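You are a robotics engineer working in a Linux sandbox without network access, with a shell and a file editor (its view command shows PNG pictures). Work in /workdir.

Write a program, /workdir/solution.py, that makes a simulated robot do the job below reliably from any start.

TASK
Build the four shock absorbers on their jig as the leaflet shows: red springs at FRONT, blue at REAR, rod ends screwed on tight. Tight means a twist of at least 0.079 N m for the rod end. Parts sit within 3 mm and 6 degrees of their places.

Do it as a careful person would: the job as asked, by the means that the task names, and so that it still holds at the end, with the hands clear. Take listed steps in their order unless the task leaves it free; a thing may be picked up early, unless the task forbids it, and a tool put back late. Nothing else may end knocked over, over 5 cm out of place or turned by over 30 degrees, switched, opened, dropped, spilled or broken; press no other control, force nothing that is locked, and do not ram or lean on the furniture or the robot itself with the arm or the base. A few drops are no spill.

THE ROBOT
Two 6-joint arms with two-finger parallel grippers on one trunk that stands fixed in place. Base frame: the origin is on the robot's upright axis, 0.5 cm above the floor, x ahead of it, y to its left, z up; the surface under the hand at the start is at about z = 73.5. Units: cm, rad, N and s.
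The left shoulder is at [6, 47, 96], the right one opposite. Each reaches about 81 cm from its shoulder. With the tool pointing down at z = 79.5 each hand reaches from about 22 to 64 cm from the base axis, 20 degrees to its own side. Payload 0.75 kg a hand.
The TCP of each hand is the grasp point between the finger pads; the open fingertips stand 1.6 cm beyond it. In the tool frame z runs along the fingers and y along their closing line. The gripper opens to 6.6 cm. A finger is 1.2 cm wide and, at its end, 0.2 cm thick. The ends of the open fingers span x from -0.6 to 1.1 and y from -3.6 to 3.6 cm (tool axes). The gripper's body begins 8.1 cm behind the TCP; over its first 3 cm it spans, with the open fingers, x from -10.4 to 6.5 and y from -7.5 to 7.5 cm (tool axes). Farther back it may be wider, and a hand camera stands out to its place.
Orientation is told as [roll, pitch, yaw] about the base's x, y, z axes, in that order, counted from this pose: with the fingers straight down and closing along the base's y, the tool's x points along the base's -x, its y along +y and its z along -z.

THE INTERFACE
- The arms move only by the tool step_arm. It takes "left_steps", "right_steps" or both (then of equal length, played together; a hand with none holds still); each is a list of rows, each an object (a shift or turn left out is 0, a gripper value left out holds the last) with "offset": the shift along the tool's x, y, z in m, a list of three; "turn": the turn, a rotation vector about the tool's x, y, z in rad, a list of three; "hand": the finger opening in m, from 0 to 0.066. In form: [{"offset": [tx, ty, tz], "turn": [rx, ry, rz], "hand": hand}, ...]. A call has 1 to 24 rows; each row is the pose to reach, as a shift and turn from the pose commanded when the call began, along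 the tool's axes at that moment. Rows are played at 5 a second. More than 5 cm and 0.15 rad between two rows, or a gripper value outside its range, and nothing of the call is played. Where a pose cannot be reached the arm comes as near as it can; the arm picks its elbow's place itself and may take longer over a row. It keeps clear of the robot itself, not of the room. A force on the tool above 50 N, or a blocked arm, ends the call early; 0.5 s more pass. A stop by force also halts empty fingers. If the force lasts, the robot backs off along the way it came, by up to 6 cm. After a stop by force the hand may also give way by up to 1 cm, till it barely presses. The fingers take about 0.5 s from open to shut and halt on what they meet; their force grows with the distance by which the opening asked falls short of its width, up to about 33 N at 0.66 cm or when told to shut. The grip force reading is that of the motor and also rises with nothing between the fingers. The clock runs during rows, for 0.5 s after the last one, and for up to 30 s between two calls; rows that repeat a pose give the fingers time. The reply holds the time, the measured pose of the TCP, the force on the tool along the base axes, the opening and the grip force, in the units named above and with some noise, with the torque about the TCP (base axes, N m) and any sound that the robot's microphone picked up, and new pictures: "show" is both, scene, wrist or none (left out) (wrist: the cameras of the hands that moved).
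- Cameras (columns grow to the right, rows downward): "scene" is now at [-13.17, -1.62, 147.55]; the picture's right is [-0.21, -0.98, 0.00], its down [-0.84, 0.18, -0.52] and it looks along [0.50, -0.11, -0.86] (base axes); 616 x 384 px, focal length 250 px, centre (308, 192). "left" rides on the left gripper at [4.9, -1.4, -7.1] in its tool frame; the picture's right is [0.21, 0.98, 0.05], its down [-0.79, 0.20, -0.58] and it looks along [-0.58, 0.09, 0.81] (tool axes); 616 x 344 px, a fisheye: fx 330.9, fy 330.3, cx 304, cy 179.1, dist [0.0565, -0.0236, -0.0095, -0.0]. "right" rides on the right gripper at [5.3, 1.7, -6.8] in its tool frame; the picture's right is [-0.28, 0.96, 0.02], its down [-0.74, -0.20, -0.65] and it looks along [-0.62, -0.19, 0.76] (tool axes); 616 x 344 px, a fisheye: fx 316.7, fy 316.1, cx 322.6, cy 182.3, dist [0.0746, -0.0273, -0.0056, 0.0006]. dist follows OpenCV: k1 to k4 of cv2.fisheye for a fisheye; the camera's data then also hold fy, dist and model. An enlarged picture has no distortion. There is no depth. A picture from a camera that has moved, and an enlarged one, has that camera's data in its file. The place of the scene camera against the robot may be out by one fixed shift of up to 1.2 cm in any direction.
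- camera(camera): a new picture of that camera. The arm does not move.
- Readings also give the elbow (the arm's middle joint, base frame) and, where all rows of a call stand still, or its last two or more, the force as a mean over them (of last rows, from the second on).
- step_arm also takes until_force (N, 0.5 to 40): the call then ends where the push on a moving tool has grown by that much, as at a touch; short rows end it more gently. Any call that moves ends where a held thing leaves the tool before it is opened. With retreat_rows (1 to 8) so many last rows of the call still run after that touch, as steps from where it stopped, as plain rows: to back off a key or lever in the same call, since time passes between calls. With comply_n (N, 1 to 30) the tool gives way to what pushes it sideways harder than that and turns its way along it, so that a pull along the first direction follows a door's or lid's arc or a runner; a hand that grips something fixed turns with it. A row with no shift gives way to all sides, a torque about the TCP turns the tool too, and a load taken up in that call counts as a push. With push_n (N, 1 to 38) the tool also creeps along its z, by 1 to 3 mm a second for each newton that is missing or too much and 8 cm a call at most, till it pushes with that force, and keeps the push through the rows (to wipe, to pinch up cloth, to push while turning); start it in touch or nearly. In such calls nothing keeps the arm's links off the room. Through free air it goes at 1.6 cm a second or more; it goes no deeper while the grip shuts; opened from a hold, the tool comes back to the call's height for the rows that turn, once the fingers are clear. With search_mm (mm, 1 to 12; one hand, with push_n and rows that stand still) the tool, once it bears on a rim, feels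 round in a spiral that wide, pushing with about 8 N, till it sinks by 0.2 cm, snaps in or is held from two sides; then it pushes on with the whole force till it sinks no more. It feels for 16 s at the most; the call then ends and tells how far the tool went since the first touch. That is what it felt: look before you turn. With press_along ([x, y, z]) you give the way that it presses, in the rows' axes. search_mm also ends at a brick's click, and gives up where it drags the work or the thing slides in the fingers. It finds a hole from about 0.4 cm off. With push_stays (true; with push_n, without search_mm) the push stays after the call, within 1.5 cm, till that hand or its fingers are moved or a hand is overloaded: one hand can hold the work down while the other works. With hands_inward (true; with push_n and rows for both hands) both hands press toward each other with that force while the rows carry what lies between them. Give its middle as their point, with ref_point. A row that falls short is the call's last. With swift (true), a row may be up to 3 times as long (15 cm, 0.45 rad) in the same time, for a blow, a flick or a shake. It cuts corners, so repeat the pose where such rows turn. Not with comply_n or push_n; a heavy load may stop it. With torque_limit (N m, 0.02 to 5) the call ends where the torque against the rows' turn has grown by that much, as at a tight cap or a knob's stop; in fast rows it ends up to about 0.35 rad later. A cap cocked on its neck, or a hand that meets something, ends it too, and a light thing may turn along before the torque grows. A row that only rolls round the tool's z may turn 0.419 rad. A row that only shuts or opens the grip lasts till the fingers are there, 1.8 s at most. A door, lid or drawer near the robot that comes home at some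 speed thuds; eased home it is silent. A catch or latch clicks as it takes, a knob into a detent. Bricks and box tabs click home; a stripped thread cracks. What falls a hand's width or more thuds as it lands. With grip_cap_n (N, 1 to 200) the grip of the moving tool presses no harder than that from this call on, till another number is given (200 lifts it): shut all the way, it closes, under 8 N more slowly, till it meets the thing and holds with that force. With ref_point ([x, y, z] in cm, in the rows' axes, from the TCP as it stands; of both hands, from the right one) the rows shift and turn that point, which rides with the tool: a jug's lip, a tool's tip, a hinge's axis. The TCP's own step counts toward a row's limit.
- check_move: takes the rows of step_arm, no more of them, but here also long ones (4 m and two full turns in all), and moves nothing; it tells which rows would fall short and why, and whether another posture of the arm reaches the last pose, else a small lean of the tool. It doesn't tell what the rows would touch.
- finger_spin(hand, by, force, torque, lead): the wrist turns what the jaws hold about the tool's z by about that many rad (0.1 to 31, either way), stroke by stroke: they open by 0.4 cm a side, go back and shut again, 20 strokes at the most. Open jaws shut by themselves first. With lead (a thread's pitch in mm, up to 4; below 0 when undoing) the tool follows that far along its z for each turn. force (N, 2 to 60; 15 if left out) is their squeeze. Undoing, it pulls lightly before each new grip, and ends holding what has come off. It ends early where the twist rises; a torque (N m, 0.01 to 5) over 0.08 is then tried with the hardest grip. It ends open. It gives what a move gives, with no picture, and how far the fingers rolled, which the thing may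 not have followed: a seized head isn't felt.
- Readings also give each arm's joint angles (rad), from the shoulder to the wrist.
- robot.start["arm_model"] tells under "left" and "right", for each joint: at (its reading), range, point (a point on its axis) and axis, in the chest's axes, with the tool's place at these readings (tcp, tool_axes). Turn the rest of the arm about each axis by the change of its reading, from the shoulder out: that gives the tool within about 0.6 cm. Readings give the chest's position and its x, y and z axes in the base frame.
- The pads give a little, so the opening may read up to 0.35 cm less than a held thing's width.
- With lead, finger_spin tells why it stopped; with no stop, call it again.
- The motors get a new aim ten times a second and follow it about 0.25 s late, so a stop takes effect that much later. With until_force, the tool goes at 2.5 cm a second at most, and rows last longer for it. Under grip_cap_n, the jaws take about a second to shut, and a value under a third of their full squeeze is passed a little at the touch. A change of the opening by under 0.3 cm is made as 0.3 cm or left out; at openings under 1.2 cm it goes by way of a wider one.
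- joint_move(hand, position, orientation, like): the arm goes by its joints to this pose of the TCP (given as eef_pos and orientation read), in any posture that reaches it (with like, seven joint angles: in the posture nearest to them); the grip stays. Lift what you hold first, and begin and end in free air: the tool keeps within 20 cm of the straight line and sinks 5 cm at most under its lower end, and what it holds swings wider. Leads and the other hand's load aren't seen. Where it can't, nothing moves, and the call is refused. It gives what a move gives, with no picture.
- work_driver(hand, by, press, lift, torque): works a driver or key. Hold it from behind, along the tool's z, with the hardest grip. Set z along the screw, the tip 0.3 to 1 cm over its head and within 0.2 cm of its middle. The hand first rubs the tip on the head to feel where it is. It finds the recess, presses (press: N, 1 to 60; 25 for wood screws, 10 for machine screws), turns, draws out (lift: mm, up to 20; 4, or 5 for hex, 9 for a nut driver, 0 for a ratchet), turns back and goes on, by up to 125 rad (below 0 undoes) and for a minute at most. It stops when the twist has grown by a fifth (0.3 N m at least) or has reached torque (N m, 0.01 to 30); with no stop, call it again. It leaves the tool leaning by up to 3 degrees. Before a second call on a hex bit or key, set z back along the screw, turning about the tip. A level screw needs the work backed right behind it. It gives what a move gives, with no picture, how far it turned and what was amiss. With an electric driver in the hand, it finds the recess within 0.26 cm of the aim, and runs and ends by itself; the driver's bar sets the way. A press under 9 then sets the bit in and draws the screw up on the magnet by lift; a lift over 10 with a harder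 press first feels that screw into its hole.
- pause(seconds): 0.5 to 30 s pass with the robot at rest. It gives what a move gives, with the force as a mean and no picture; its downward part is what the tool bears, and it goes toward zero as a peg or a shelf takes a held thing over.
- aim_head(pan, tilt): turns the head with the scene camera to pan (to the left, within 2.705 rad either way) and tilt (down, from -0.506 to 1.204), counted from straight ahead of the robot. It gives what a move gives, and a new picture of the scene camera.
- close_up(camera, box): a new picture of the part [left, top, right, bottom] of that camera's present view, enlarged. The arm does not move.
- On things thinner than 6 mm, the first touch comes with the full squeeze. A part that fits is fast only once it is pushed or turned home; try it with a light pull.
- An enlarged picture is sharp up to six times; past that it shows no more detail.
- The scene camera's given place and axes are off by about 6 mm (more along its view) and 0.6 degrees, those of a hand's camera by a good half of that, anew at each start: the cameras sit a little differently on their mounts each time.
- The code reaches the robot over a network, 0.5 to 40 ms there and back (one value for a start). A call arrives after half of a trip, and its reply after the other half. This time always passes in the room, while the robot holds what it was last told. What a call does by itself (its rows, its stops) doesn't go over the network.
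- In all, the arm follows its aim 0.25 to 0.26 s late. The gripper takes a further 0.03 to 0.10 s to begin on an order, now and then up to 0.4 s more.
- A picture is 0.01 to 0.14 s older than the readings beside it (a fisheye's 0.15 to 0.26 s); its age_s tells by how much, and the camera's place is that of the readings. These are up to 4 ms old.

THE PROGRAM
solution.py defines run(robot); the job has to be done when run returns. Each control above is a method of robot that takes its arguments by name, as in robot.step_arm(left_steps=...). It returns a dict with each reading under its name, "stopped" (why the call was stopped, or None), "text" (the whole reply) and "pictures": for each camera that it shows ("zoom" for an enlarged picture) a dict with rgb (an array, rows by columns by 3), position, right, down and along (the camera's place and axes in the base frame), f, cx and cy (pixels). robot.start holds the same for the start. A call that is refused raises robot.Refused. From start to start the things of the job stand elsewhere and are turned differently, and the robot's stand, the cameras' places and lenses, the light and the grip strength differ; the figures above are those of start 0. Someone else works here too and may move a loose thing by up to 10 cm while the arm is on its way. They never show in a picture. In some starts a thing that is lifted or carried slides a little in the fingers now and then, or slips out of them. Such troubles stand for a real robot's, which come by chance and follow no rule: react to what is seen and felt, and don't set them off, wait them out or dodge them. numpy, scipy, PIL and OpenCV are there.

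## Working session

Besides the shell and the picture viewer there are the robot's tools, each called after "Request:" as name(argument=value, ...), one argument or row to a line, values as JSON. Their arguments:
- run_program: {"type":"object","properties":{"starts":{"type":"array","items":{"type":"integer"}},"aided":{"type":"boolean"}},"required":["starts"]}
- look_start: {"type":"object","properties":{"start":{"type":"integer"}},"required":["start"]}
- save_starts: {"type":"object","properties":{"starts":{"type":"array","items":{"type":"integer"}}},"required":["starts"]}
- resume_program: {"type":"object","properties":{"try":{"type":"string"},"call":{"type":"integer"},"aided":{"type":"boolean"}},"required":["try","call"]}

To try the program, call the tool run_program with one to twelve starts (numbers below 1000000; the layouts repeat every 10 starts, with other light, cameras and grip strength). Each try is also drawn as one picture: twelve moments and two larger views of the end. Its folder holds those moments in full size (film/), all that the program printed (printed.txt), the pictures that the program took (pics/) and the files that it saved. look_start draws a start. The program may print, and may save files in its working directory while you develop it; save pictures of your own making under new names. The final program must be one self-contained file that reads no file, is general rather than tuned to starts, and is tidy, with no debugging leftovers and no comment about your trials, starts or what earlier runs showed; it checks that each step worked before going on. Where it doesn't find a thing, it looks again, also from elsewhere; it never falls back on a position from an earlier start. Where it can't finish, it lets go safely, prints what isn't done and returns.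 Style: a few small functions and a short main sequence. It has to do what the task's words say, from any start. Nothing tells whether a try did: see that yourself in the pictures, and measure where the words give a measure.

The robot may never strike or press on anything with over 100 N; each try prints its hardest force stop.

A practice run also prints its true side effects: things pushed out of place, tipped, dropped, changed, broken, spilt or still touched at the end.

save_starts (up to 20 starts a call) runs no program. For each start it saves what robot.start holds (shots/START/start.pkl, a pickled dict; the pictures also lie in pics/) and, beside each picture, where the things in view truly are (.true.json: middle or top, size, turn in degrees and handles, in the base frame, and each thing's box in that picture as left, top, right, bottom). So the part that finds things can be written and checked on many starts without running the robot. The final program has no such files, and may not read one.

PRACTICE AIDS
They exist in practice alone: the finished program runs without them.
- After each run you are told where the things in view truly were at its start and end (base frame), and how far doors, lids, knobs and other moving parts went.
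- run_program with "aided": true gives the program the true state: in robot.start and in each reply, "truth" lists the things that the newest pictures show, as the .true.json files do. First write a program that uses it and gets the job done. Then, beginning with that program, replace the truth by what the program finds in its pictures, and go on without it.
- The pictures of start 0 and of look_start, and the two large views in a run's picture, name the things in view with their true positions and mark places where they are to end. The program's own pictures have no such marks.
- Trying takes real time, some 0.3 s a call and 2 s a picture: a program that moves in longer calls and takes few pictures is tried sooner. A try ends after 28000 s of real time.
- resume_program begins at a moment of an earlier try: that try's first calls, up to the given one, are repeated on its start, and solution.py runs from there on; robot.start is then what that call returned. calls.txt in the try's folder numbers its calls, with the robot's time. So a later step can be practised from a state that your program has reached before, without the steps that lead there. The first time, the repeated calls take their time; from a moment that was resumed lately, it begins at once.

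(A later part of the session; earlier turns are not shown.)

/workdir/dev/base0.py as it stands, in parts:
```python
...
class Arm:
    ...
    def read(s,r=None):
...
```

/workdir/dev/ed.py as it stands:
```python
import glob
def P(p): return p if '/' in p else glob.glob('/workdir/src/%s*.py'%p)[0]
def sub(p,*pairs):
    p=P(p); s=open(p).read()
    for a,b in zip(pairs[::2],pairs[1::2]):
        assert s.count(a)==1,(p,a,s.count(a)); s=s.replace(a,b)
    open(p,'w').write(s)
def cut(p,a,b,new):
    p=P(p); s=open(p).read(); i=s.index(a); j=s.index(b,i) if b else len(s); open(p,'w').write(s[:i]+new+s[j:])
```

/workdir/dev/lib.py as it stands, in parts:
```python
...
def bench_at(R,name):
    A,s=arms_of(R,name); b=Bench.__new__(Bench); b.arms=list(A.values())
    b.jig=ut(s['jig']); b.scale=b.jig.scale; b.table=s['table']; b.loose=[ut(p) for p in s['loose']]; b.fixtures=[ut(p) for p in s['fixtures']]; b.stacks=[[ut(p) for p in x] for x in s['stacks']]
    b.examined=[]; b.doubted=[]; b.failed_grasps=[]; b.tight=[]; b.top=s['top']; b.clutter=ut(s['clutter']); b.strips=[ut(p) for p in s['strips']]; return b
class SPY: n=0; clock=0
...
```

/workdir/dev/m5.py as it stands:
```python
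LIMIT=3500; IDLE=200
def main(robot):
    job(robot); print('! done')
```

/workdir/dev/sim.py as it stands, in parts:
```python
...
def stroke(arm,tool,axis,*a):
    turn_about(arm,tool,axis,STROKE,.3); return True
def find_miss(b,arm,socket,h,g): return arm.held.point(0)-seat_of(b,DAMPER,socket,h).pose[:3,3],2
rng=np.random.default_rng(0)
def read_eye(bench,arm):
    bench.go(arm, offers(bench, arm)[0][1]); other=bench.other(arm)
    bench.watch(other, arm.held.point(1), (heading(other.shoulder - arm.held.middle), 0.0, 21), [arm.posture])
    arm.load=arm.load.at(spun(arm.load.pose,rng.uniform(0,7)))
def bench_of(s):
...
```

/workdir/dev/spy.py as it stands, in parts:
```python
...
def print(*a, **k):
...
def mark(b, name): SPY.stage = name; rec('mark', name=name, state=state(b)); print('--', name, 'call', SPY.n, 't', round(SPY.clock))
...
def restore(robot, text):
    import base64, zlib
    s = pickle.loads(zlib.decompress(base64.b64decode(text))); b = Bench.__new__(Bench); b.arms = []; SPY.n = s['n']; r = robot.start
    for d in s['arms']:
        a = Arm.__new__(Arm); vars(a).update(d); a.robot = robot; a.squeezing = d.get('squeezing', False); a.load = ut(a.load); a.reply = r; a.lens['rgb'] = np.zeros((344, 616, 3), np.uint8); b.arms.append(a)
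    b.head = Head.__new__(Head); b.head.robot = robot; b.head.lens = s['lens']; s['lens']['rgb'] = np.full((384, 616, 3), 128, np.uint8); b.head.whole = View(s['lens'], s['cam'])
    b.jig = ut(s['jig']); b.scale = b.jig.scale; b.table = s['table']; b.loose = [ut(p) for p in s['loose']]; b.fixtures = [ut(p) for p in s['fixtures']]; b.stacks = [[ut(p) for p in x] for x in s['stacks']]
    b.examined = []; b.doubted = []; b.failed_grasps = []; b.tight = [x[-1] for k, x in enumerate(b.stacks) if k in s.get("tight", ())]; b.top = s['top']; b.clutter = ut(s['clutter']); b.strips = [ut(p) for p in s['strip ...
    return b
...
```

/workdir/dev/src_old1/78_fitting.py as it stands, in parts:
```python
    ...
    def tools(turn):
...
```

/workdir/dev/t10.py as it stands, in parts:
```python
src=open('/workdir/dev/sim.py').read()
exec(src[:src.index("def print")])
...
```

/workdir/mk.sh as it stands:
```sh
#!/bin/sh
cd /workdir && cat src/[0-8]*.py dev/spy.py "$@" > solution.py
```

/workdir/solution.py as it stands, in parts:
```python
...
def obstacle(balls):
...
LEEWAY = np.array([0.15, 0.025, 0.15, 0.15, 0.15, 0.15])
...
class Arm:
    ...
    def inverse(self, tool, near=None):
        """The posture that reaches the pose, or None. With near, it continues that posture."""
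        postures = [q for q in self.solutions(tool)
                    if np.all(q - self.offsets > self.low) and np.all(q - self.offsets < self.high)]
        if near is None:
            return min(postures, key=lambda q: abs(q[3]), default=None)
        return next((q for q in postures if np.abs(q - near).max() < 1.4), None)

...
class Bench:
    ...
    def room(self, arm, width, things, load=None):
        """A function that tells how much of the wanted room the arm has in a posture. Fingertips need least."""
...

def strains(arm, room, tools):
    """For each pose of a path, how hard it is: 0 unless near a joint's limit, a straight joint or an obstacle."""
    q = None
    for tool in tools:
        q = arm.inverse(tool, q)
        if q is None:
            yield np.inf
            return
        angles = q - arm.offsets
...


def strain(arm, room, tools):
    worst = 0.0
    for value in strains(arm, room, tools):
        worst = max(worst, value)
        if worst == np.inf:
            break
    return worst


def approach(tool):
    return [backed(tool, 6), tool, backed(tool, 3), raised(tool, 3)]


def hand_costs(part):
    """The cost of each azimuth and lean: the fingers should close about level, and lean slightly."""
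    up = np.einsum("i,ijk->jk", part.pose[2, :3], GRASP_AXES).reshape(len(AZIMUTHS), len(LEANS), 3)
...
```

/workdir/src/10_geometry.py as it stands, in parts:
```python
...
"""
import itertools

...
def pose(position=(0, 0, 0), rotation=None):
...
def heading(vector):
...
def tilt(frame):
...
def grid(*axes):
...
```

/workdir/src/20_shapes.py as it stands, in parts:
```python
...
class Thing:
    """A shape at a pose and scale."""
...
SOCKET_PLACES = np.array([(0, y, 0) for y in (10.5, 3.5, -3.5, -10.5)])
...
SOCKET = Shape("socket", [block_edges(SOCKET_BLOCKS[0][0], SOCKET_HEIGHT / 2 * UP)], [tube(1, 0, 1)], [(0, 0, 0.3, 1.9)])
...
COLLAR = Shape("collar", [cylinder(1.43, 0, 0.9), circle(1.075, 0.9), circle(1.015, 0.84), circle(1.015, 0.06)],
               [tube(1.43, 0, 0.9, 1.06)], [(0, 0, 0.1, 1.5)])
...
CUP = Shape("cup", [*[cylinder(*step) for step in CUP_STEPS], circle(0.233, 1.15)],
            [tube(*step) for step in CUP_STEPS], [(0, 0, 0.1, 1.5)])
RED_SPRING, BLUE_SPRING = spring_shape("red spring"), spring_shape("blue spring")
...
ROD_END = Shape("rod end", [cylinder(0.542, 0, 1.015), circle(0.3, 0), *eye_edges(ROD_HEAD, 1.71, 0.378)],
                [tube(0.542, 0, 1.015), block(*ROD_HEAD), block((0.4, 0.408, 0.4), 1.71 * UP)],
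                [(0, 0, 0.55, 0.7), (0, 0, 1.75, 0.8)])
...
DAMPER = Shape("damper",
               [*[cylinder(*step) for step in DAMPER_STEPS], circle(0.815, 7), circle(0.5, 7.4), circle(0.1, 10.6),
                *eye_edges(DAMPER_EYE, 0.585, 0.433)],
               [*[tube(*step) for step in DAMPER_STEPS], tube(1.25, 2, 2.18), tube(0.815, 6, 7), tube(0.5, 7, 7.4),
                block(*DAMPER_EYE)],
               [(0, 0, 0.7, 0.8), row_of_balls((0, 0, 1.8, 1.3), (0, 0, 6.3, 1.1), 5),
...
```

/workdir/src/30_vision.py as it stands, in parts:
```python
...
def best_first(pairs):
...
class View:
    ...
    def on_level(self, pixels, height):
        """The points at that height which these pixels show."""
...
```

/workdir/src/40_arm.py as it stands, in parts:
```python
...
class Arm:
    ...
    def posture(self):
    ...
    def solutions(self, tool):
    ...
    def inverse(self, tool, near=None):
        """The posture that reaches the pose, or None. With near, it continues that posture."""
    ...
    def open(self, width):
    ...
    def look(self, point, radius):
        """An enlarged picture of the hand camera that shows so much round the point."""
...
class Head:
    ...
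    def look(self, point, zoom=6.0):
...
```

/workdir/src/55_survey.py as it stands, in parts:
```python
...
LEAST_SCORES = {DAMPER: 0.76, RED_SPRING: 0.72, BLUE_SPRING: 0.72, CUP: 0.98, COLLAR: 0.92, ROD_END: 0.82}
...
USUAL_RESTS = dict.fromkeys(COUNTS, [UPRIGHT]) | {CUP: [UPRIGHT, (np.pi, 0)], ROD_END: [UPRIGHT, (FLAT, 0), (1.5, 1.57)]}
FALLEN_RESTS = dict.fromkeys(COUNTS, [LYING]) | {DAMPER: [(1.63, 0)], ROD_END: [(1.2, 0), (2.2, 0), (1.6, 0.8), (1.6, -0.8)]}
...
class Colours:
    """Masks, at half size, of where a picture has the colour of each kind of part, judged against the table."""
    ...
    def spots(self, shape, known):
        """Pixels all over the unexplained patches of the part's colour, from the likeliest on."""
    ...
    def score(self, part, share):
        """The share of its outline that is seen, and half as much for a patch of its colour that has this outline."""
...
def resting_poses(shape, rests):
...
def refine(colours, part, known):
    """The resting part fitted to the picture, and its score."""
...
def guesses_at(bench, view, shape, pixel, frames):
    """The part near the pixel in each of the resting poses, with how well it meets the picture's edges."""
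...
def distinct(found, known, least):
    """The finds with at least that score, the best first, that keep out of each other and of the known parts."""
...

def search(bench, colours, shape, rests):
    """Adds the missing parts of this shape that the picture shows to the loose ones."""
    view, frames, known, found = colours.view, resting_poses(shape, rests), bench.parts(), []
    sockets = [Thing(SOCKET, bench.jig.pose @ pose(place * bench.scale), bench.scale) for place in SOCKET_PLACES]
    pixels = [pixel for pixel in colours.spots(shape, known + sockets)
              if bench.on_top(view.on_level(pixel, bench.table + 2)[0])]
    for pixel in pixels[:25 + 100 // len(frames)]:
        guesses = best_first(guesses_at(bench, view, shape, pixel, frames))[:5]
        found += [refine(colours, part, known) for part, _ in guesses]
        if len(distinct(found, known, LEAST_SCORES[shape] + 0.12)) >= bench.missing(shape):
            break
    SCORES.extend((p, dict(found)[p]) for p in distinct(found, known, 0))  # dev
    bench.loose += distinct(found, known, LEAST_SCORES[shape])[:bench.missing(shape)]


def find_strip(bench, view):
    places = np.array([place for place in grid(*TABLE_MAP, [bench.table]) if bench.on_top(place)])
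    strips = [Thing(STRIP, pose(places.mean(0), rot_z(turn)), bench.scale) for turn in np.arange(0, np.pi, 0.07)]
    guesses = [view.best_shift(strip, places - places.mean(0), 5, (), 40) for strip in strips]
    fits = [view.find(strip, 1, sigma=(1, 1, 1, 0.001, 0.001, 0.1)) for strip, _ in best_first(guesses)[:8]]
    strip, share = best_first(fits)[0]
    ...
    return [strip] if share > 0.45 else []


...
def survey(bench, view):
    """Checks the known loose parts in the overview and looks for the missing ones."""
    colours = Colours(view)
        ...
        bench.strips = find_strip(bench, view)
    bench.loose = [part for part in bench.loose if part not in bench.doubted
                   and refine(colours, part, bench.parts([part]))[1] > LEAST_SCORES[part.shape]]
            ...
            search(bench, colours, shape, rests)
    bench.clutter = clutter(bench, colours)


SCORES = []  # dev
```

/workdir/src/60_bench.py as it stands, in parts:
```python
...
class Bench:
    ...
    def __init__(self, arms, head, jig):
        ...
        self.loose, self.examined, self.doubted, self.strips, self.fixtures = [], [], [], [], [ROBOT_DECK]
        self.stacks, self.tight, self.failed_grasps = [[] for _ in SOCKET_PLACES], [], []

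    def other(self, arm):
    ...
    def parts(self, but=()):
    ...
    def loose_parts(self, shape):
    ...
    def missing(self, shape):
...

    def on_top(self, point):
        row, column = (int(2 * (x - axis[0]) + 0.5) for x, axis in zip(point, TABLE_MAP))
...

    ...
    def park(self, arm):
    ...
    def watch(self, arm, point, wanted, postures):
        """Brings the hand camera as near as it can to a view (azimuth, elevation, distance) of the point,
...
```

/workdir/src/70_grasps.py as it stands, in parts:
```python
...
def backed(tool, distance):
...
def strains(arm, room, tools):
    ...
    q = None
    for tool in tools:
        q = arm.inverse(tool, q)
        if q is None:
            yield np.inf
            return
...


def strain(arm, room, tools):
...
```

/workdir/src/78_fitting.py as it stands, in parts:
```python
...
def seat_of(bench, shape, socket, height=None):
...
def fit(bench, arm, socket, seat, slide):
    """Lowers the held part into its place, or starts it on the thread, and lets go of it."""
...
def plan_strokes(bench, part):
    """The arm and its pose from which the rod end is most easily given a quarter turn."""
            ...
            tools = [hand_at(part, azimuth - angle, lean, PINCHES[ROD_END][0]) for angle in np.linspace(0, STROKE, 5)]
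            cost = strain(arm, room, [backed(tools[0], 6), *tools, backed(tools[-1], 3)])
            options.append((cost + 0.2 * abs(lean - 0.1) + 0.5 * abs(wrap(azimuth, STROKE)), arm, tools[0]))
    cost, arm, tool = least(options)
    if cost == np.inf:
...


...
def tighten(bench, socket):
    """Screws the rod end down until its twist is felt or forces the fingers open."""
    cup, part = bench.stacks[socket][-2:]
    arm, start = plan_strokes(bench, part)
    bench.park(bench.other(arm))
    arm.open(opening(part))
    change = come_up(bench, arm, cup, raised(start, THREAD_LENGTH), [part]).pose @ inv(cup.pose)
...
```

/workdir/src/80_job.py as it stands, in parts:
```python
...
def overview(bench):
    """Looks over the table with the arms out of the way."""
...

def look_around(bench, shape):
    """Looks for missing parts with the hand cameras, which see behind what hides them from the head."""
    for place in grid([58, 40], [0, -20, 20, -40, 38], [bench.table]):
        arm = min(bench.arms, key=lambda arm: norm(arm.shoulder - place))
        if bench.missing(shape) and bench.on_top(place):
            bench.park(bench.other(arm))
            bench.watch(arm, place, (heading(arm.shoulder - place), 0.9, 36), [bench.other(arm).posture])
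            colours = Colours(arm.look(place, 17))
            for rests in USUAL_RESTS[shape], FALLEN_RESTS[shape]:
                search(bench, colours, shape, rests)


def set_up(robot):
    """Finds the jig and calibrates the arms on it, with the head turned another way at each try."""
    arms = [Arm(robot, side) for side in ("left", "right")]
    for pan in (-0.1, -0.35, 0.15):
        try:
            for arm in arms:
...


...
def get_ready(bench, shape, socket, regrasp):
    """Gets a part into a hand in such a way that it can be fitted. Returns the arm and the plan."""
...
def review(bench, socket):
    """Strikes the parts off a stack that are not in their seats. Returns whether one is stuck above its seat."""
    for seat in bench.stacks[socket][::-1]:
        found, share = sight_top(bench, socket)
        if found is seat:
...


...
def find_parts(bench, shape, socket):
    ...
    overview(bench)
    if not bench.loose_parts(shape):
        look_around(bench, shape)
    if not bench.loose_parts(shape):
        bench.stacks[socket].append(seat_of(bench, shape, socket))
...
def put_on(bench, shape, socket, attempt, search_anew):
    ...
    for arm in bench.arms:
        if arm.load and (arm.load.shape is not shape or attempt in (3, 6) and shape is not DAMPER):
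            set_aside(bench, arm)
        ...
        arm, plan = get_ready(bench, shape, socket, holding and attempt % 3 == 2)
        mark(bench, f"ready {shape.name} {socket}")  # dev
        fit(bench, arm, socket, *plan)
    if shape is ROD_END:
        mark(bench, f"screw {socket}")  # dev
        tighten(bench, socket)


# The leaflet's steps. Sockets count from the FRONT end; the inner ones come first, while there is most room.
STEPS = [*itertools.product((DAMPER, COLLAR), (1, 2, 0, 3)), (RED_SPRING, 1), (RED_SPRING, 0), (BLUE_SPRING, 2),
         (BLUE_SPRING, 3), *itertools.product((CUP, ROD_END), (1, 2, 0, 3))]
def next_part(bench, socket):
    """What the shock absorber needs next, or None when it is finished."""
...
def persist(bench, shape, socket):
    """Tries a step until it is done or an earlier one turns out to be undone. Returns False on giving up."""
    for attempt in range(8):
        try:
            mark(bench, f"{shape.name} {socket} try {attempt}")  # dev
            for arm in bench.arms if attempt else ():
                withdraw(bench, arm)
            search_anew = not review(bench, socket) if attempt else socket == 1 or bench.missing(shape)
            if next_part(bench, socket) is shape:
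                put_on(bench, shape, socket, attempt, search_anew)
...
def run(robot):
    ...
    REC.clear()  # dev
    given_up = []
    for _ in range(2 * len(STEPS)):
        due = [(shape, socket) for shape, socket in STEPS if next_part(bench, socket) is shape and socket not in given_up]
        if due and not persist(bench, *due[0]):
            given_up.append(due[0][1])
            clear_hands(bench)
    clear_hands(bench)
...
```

```bash
cd /workdir/dev; python3 - <<'EOF'
from ed import *
sub('70','''        q = arm.inverse(tool, q)
        if q is None:
            yield np.inf''','''        before, q = q, arm.inverse(tool, q)
        if q is None or before is not None and before[4] * q[4] < 0:
            yield np.inf''')
cut('55','def search(','def find_strip','''def search(bench, colours, shape, rests):
    """What may be missing parts of this shape in the picture, with scores. Failed picks lower a place's score."""
    view, frames, known, found = colours.view, resting_poses(shape, rests), bench.parts(), []
    sockets = [Thing(SOCKET, bench.jig.pose @ pose(place * bench.scale), bench.scale) for place in SOCKET_PLACES]
    pixels = [pixel for pixel in colours.spots(shape, known + sockets)
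              if bench.on_top(view.on_level(pixel, bench.table + 2)[0])]
    for pixel in pixels[:25 + 100 // len(frames)]:
        fits = [refine(colours, part, known) for part, _ in best_first(guesses_at(bench, view, shape, pixel, frames))[:5]]
        found += [(part, score - 0.07 * bench.doubts(part)) for part, score in fits]
        if len(distinct(found, known, LEAST_SCORES[shape] + 0.12)) >= bench.missing(shape):
            break
    SCORES.extend((p, dict(found)[p]) for p in distinct(found, known, 0))  # dev
    return found


def adopt(bench, shape, found):
    bench.loose += distinct(found, bench.parts(), LEAST_SCORES[shape])[:bench.missing(shape)]


''')
cut('55','    bench.loose = [part for part in bench.loose if part not in bench.doubted','    bench.clutter = clutter','''    bench.loose = [part for part in bench.loose if part not in bench.doubted]
    unseen = [part for part in bench.loose if refine(colours, part, bench.parts([part]))[1] < LEAST_SCORES[part.shape]]
    bench.loose = [part for part in bench.loose if part not in unseen]
    for shape, rests in (*USUAL_RESTS.items(), *FALLEN_RESTS.items()):
        if bench.missing(shape):
            hidden = [(part, LEAST_SCORES[shape] + 0.05) for part in unseen if part.shape is shape]
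            adopt(bench, shape, search(bench, colours, shape, rests) + hidden)
''')
sub('55','''    """Checks the known loose parts in the overview and looks for the missing ones."""''',
'''    """Looks for the loose parts in the overview. One that shows nowhere may be hidden where it was."""''')
sub('60','''    def on_top(self''','''    def doubts(self, part):
        return sum(other.shape is part.shape and norm(other.middle - part.middle) < 1.5 for other in self.doubted)

    def on_top(self''',
'''        self.stacks, self.tight, self.failed_grasps = [[] for _ in SOCKET_PLACES], [], []''',
'''        self.stacks, self.tight, self.failed_grasps = [[] for _ in SOCKET_PLACES], [], []
        self.disturbed = set()''')
cut('80','def look_around','def set_up','''def look_around(bench, shape):
    """Looks for a missing part with the hand cameras, which see behind what hides it from the head."""
    found = []
    for place in filter(bench.on_top, [bench.jig.middle + (9, 0, 0), *grid([58, 40], [0, -20, 20, -40, 38], [bench.table])]):
        arm = min(bench.arms, key=lambda arm: norm(arm.shoulder - place))
        with contextlib.suppress(Setback):
            bench.park(bench.other(arm))
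            bench.watch(arm, place, (heading(arm.shoulder - place), 0.9, 36), [bench.other(arm).posture])
            colours = Colours(arm.look(place, 17))
            found += search(bench, colours, shape, USUAL_RESTS[shape]) + search(bench, colours, shape, FALLEN_RESTS[shape])
            print("around", place, [(p.middle, round(dict(found)[p], 2)) for p in distinct(found, bench.parts(), 0)[:2]], SPY.n)  # dev
        if distinct(found, bench.parts(), LEAST_SCORES[shape] + 0.15):
            break
    adopt(bench, shape, found)


''')
sub('10','import itertools','import contextlib\nimport itertools')
sub('80','''    for seat in bench.stacks[socket][::-1]:
        found, share''','''    for seat in bench.stacks[socket][::-1]:
        found, share''',
'''        mark(bench, f"ready {shape.name} {socket}")  # dev
        fit(bench, arm, socket, *plan)
    if shape is ROD_END:
        mark(bench, f"screw {socket}")  # dev
        tighten(bench, socket)
''','''        mark(bench, f"ready {shape.name} {socket}")  # dev
        bench.disturbed.add(socket)
        fit(bench, arm, socket, *plan)
    if shape is ROD_END:
        mark(bench, f"screw {socket}")  # dev
        bench.disturbed.add(socket)
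        tighten(bench, socket)
    bench.disturbed.discard(socket)
''',
'''            return True
    return False


def has(''','''            return True
    bench.disturbed.discard(socket)
    return False


def has(''',
'''            search_anew = not review(bench, socket) if attempt else socket == 1 or bench.missing(shape)
''','''            stuck = socket in bench.disturbed and review(bench, socket)
            search_anew = not stuck and (attempt or socket == 1 or bench.missing(shape))
''',
'range(8):\n        try:\n            mark','range(9):\n        try:\n            mark',
'''    given_up = []
    for _ in range(2 * len(STEPS)):
        due = [(shape, socket) for shape, socket in STEPS if next_part(bench, socket) is shape and socket not in given_up]
        if due and not persist(bench, *due[0]):
            given_up.append(due[0][1])
''','''    failed = []
    for _ in range(2 * len(STEPS)):
        due = [step for step in STEPS if next_part(bench, step[1]) is step[0] and failed.count(step) < 2]
        if due and not persist(bench, *due[0]):
            failed.append(due[0])
''',
'''    if not bench.loose_parts(shape):
        bench.stacks[socket].append(seat_of''','''    if not bench.loose_parts(shape):
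        bench.doubted.clear()
        bench.stacks[socket].append(seat_of''')
sub('78','''            cost = strain(arm, room, [backed(tools[0], 6), *tools, backed(tools[-1], 3)])
''','''            cost = strain(arm, room, [backed(tools[0], 6), *tools, backed(tools[-1], 3)])
            cost += sum(norm(tool - tools[0]) < 0.7 for tool in bench.failed_grasps)
''',
'''    arm, start = plan_strokes(bench, part)
''','''    arm, start = plan_strokes(bench, part)
    bench.failed_grasps.append(start)
''')
sub('/workdir/dev/spy.py','b.examined = [];','b.disturbed = set(); b.examined = [];')
sub('/workdir/dev/sim.py','b.examined=[];','b.disturbed=set(); b.examined=[];')
EOF
grep -n "examined" lib.py; grep -n "search(" *.py | head; grep -n failed_grasps ../src/*.py
```

```text
96:    b.examined=[]; b.doubted=[]; b.failed_grasps=[]; b.tight=[]; b.top=s['top']; b.clutter=ut(s['clutter']); b.strips=[ut(p) for p in s['strips']]; return b
cal2.py:25:        m,n,ok=search(p,C,W,rng)
cal2.py:36:        M=[search(p,C,world(J,jig(g)),rng) for p,C in zip(P,Cs)]
efit.py:16:def search(p,C,E,rng,sig=0.8,thr=2):
../src/60_bench.py:14:        self.stacks, self.tight, self.failed_grasps = [[] for _ in SOCKET_PLACES], [], []
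../src/70_grasps.py:114:    failed = [(inv(part.pose) @ tool)[:3, :3] for tool in bench.failed_grasps if norm(tool[:3, 3] - part.middle) < 4]
../src/75_handling.py:159:        bench.failed_grasps.append(hand_at(part, *grasp))
../src/78_fitting.py:284:            cost += sum(norm(tool - tools[0]) < 0.7 for tool in bench.failed_grasps)
../src/78_fitting.py:310:    bench.failed_grasps.append(start)
```

```bash
cd /workdir/dev; export OMP_NUM_THREADS=1 OPENBLAS_NUM_THREADS=1
sed -i 's/failed_grasps/tried_grasps/g' ../src/*.py spy.py sim.py lib.py
sed -i 's/b.examined=\[\];/b.disturbed=set(); b.examined=[];/' lib.py
python3 - <<'EOF'
from ed import *
sub('80','range(9):\n        try:\n            mark','range(7):\n        try:\n            mark','attempt in (3, 6)','attempt == 3')
EOF
ls -d ../runs/* | tail -10; for d in ../runs/051*; do echo $d $(ls -l --time-style=+%T $d/pics | sed -n 2p | awk '{print $6}') $(ls -lt --time-style=+%T $d/pics | sed -n 2p | awk '{print $6}') $(grep -h "real time" $d/log.txt); done; df -h /workdir | tail -1
(timeout 500 python3 sim.py 0 2 4 7 9 > s_a.txt 2>&1 &  timeout 500 python3 sim.py 1 3 5 6 8 > s_b.txt 2>&1; wait); grep -E "FAIL|=====|^t |Error" s_a.txt s_b.txt | cut -c1-200
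```

```text
../runs/050_start112
../runs/050_start117
../runs/051_start52
../runs/051_start53
../runs/051_start54
../runs/051_start56
../runs/051_start57
../runs/051_start58
../runs/051_start59
../runs/051_start61
../runs/051_start52 00:00:00 00:00:00 real time 2871 cpu 460 sim 2615
../runs/051_start53 00:00:00 00:00:00
../runs/051_start54 00:00:00 00:00:00 real time 2314 cpu 345 sim 2191
../runs/051_start56 00:00:00 00:00:00 real time 2586 cpu 400 sim 2422
../runs/051_start57 00:00:00 00:00:00 real time 2162 cpu 381 sim 1932
../runs/051_start58 00:00:00 00:00:00 real time 2219 cpu 347 sim 2042
../runs/051_start59 00:00:00 00:00:00 real time 2340 cpu 342 sim 2248
../runs/051_start61 00:00:00 00:00:00 real time 2355 cpu 296 sim 2156
/dev/vda        252G   14G   68G  18% /
s_a.txt:===== 0 
s_a.txt:===== 2 
s_a.txt:===== 4 
s_a.txt:===== 7 
s_a.txt:===== 9 
s_b.txt:===== 1 
s_b.txt:===== 3 
s_b.txt:===== 5 
s_b.txt:===== 6 
s_b.txt:rod end f2.2 R1.85/26 pinf put[34.  0.] f0.28 L1.85/34 p0.23 T0 | f0.89 R1.85/43 p0.48 FAIL cannot reach turn_about | f3.28 R1.85/-49 pinf put[34.  0.] f0.06 L1.85/26 p0.12 T0 | f2.03 R1.85/86
s_b.txt:===== 8 
```

```bash
cd /workdir/dev; grep -E "^rod end" s_a.txt s_b.txt | cut -c1-420; grep -c FAIL s_a.txt s_b.txt
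```

```text
s_a.txt:rod end f0.24 R1.85/34 p0.18 T0 | f0.07 R1.85/26 p0.07 T0 | f5.04 R0.4/120 pinf h1.97   lay 2.03 stand inf L1.85/17 p0.16 T0 | f5.04 R0.4/120 pinf h3.39   lay 2.03 stand inf put[29. -3.] f2.03 R1.85/-52 p0.23   watch [2.4 0.  8. ] T0 | t 1013 cpu 80 
s_a.txt:rod end f0.06 R1.85/26 p0.1 T0 | f0.06 R1.85/26 p0.01 T0 | f5.23 R0.4/-86 pinf h0.23   lay 2.03 stand inf L1.85/26 p0.35 T0 | f6.1 R0.4/155 pinf h3.08   lay inf stand inf L1.85/-52 pinf put[38.  4.] f0.06 R1.85/26 p0.0 T0 | t 1077 cpu 101 
s_a.txt:rod end f0.24 R1.85/34 p0.16 T0 | f0.06 R1.85/26 p0.07 T0 | f4.21 R1.85/54 pinf put[34.  0.] f0.06 L1.85/26 p0.15 T0 | f2.25 R1.85/97 p0.25 T0 | t 1109 cpu 73 
s_a.txt:rod end f2.03 R1.85/57 p0.34   watch [-0.8  0.   8. ] T0 | f2.44 R1.85/-43 p0.19   watch [-1.  0.  8.] T0 | f2.92 R1.85/66 p0.24 T0 | f4.68 R1.85/-52 p0.18 T0 | t 856 cpu 58 
s_a.txt:rod end f0.62 R1.85/43 p0.41 T0 | f0.1 R1.85/26 p0.2 T0 | f3.28 R1.85/-52 pinf put[26. -4.] f0.06 L1.85/26 p0.07 T0 | f5.04 R0.4/117 pinf h3.41   lay 2.03 stand inf put[33.  1.] f2.03 R1.85/89 p0.15 T0 | t 1068 cpu 78 
s_b.txt:rod end f0.34 R1.85/34 p0.29 T0 | f0.06 R1.85/26 p0.13 T0 | f2.25 R1.85/26 pinf put[34.  0.] f0.41 L1.85/34 p0.38 T0 | f5.04 R0.4/120 pinf h3.39   lay 2.03 stand inf put[26. -5.] f2.03 R1.85/80 p0.16 T0 | t 1116 cpu 82 
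s_b.txt:rod end f0.24 R1.85/34 p0.17 T0 | f0.07 R1.85/26 p0.08 T0 | f5.04 R0.4/120 pinf h1.94   lay 2.03 stand inf L1.85/34 p0.06 T0 | f5.01 R1.85/92 p0.14 T0 | t 997 cpu 83 
s_b.txt:rod end f0.24 R1.85/34 p0.16 T0 | f0.06 R1.85/26 p0.05 T0 | f0.7 R1.85/43 p0.52 T0 | f2.44 R1.85/97 p0.33 T0 | t 1038 cpu 68 
s_b.txt:rod end f2.2 R1.85/26 pinf put[34.  0.] f0.28 L1.85/34 p0.23 T0 | f0.89 R1.85/43 p0.48 FAIL cannot reach turn_about | f3.28 R1.85/-49 pinf put[34.  0.] f0.06 L1.85/26 p0.12 T0 | f2.03 R1.85/86 p0.18 T0 | t 1136 cpu 67 
s_b.txt:rod end f0.11 R1.85/26 p0.21 T0 | f0.12 R1.85/17 p0.04 T0 | f3.45 R1.85/-54 pinf h6.33   lay 2.03 stand inf put[34.  1.] f2.03 L1.85/97 p0.18 T0 | f2.02 R1.85/95 p0.19 T0 | t 1116 cpu 111 
s_a.txt:0
s_b.txt:1
```

```bash
cd /workdir/dev; export OMP_NUM_THREADS=1 OPENBLAS_NUM_THREADS=1
cat > sim4.py <<'EOF'
# upright rod ends, fit and tighten: sim4.py seed count layouts
exec(open('sim.py').read().split("if __name__")[0])
import builtins
rng=np.random.default_rng(int(sys.argv[1]))
def print(*a,**k): pass
_fir=follow_in_reach
def follow_in_reach(arm,tools):
    try: _fir(arm,tools)
    except Setback:
        builtins.print('\nposture',arm.side,arm.posture.round(2),'lo',(arm.low+arm.offsets).round(2),'hi',(arm.high+arm.offsets).round(2))
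        for t in tools[::2]: builtins.print([q.round(2) for q in arm.solutions(t)])
        raise
for n in range(int(sys.argv[2])):
    s=int(rng.choice(eval(sys.argv[3]))); b=bench_of(s); k=int(rng.integers(4)); t0=time.time()
    b.loose=[p for p in b.loose if p.shape is ROD_END]; b.loose=[b.loose[rng.integers(len(b.loose))]]
    if tilt(b.loose[0].pose)>.5: continue
    for j in range(4): b.stacks[j]=[seat_of(b,sh,j) for sh in (DAMPER,COLLAR,RED_SPRING,CUP,ROD_END)[:5-(j==k)]]
    try: arm,plan=get_ready(b,ROD_END,k,False); fit(b,arm,k,*plan); tighten(b,k); sys.stdout.write('.')
    except Setback as x: builtins.print('FAIL',s,k,str(x)[:40],[(f.name,f.lineno) for f in traceback.extract_tb(x.__traceback__)][1:])
    sys.stdout.flush()
EOF
(timeout 150 python3 sim4.py 1 300 "[6]" > s_a.txt 2>&1 &  timeout 150 python3 sim4.py 2 300 "range(10)" > s_b.txt 2>&1; wait); head -30 s_a.txt s_b.txt
```

```text
==> s_a.txt <==
.....
posture left [-0.73  1.    1.04 -0.57  0.26  0.67] lo [-2.99 -1.61  0.2  -2.92 -1.85 -3.12] hi [3.   1.4  2.85 3.07 2.06 2.87]
[array([-0.64,  1.06,  0.9 , -0.93,  0.56,  1.23]), array([-0.64,  1.06,  0.9 ,  2.21, -0.56, -1.91])]
[array([-0.82,  1.  ,  1.03,  0.69,  0.29, -0.81]), array([-0.82,  1.  ,  1.03, -2.45, -0.29,  2.33])]
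[array([-0.97,  1.26,  0.51,  0.9 ,  1.01, -1.37]), array([-0.97,  1.26,  0.51, -2.24, -1.01,  1.77])]
FAIL 6 2 cannot reach [('tighten', 319), ('turn_about', 226), ('follow_in_reach', 8), ('follow_in_reach', 125), ('fo', 14)]
..
posture left [-0.73  1.    1.04 -0.57  0.26  0.67] lo [-2.99 -1.61  0.2  -3.03 -1.8  -3.06] hi [3.   1.41 2.85 2.96 2.11 2.93]
[array([-0.64,  1.06,  0.9 , -0.93,  0.56,  1.23]), array([-0.64,  1.06,  0.9 ,  2.21, -0.56, -1.91])]
[array([-0.82,  1.  ,  1.03,  0.69,  0.29, -0.81]), array([-0.82,  1.  ,  1.03, -2.45, -0.29,  2.33])]
[array([-0.97,  1.26,  0.51,  0.9 ,  1.01, -1.37]), array([-0.97,  1.26,  0.51, -2.24, -1.01,  1.77])]
FAIL 6 2 cannot reach [('tighten', 319), ('turn_about', 226), ('follow_in_reach', 8), ('follow_in_reach', 125), ('fo', 14)]
..
posture left [-0.73  1.    1.04 -0.57  0.26  0.67] lo [-3.01 -1.61  0.2  -2.96 -1.84 -3.02] hi [2.98 1.41 2.85 3.02 2.07 2.97]
[array([-0.64,  1.06,  0.9 , -0.93,  0.56,  1.23]), array([-0.64,  1.06,  0.9 ,  2.21, -0.56, -1.91])]
[array([-0.82,  1.  ,  1.03,  0.69,  0.29, -0.81]), array([-0.82,  1.  ,  1.03, -2.45, -0.29,  2.33])]
[array([-0.97,  1.26,  0.51,  0.9 ,  1.01, -1.37]), array([-0.97,  1.26,  0.51, -2.24, -1.01,  1.77])]
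FAIL 6 2 cannot reach [('tighten', 319), ('turn_about', 226), ('follow_in_reach', 8), ('follow_in_reach', 125), ('fo', 14)]

posture left [-0.73  1.    1.04 -0.57  0.26  0.67] lo [-2.99 -1.6   0.2  -3.06 -1.75 -2.96] hi [2.99 1.41 2.85 2.93 2.16 3.03]
[array([-0.64,  1.06,  0.9 , -0.93,  0.56,  1.23]), array([-0.64,  1.06,  0.9 ,  2.21, -0.56, -1.91])]
[array([-0.82,  1.  ,  1.03,  0.69,  0.29, -0.81]), array([-0.82,  1.  ,  1.03, -2.45, -0.29,  2.33])]
[array([-0.97,  1.26,  0.51,  0.9 ,  1.01, -1.37]), array([-0.97,  1.26,  0.51, -2.24, -1.01,  1.77])]
FAIL 6 2 cannot reach [('tighten', 319), ('turn_about', 226), ('follow_in_reach', 8), ('follow_in_reach', 125), ('fo', 14)]

posture left [-0.73  1.    1.04 -0.57  0.26  0.67] lo [-2.99 -1.61  0.2  -2.99 -1.7  -2.99] hi [3.   1.41 2.85 3.   2.22 2.99]
[array([-0.64,  1.06,  0.9 , -0.93,  0.56,  1.23]), array([-0.64,  1.06,  0.9 ,  2.21, -0.56, -1.91])]
[array([-0.82,  1.  ,  1.03,  0.69,  0.29, -0.81]), array([-0.82,  1.  ,  1.03, -2.45, -0.29,  2.33])]
[array([-0.97,  1.26,  0.51,  0.9 ,  1.01, -1.37]), array([-0.97,  1.26,  0.51, -2.24, -1.01,  1.77])]
FAIL 6 2 cannot reach [('tighten', 319), ('turn_about', 226), ('follow_in_reach', 8), ('follow_in_reach', 125), ('fo', 14)]

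==> s_b.txt <==
......................................................................
posture left [-0.73  1.    1.04 -0.57  0.26  0.67] lo [-3.   -1.61  0.2  -3.   -1.72 -2.98] hi [2.99 1.41 2.85 2.99 2.19 3.01]
[array([-0.64,  1.06,  0.9 , -0.93,  0.56,  1.23]), array([-0.64,  1.06,  0.9 ,  2.21, -0.56, -1.91])]
[array([-0.82,  1.  ,  1.03,  0.69,  0.29, -0.81]), array([-0.82,  1.  ,  1.03, -2.45, -0.29,  2.33])]
[array([-0.97,  1.26,  0.51,  0.9 ,  1.01, -1.37]), array([-0.97,  1.26,  0.51, -2.24, -1.01,  1.77])]
FAIL 6 2 cannot reach [('tighten', 319), ('turn_about', 226), ('follow_in_reach', 8), ('follow_in_reach', 125), ('fo', 14)]
......
```

```bash
cd /workdir/dev; export OMP_NUM_THREADS=1 OPENBLAS_NUM_THREADS=1
python3 - <<'EOF'
from ed import *
cut('70','def strains(','def approach(','''def strain(arm, room, tools):
    """How hard a path is at its worst: 0 unless near a joint's limit, a straight joint or an obstacle."""
    q, worst = None, 0.0
    for tool in tools:
        before, q = q, arm.inverse(tool, q)
        if q is None or worst == np.inf or before is not None and before[4] * q[4] < 0:
            return np.inf
        angles, whirl = q - arm.offsets, 0 if before is None else abs(q[3] - before[3])
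        margins = (np.min(np.minimum(angles - arm.low, arm.high - angles) / LEEWAY) - 0.25,
                   min(abs(q[4]), abs(angles[4])) / 0.2 - 0.25, 2.4 - 2 * whirl, room(q))
        worst = max(worst, sum(map(penalty, margins)) + 1.5 * max(0.75 - q[2], 0))
    return worst


''')
sub('40','np.abs(q - near).max() < 1.4','np.abs(q - near).max() < 1.55')
EOF
grep -n "strains" ../src/*.py
sed -i "s/sys.stdout.write('.')/sys.stdout.write('.')/" sim4.py
(timeout 100 python3 sim4.py 1 300 "[6]" > s_a.txt 2>&1 &  timeout 100 python3 sim4.py 2 300 "range(10)" > s_b.txt 2>&1; wait); head -30 s_a.txt s_b.txt; cd ..; ./mk.sh dev/m5.py; python3 -c "import ast;ast.parse(open('solution.py').read())"
```

```text
==> s_a.txt <==
...........................................................
==> s_b.txt <==
...................................................
```

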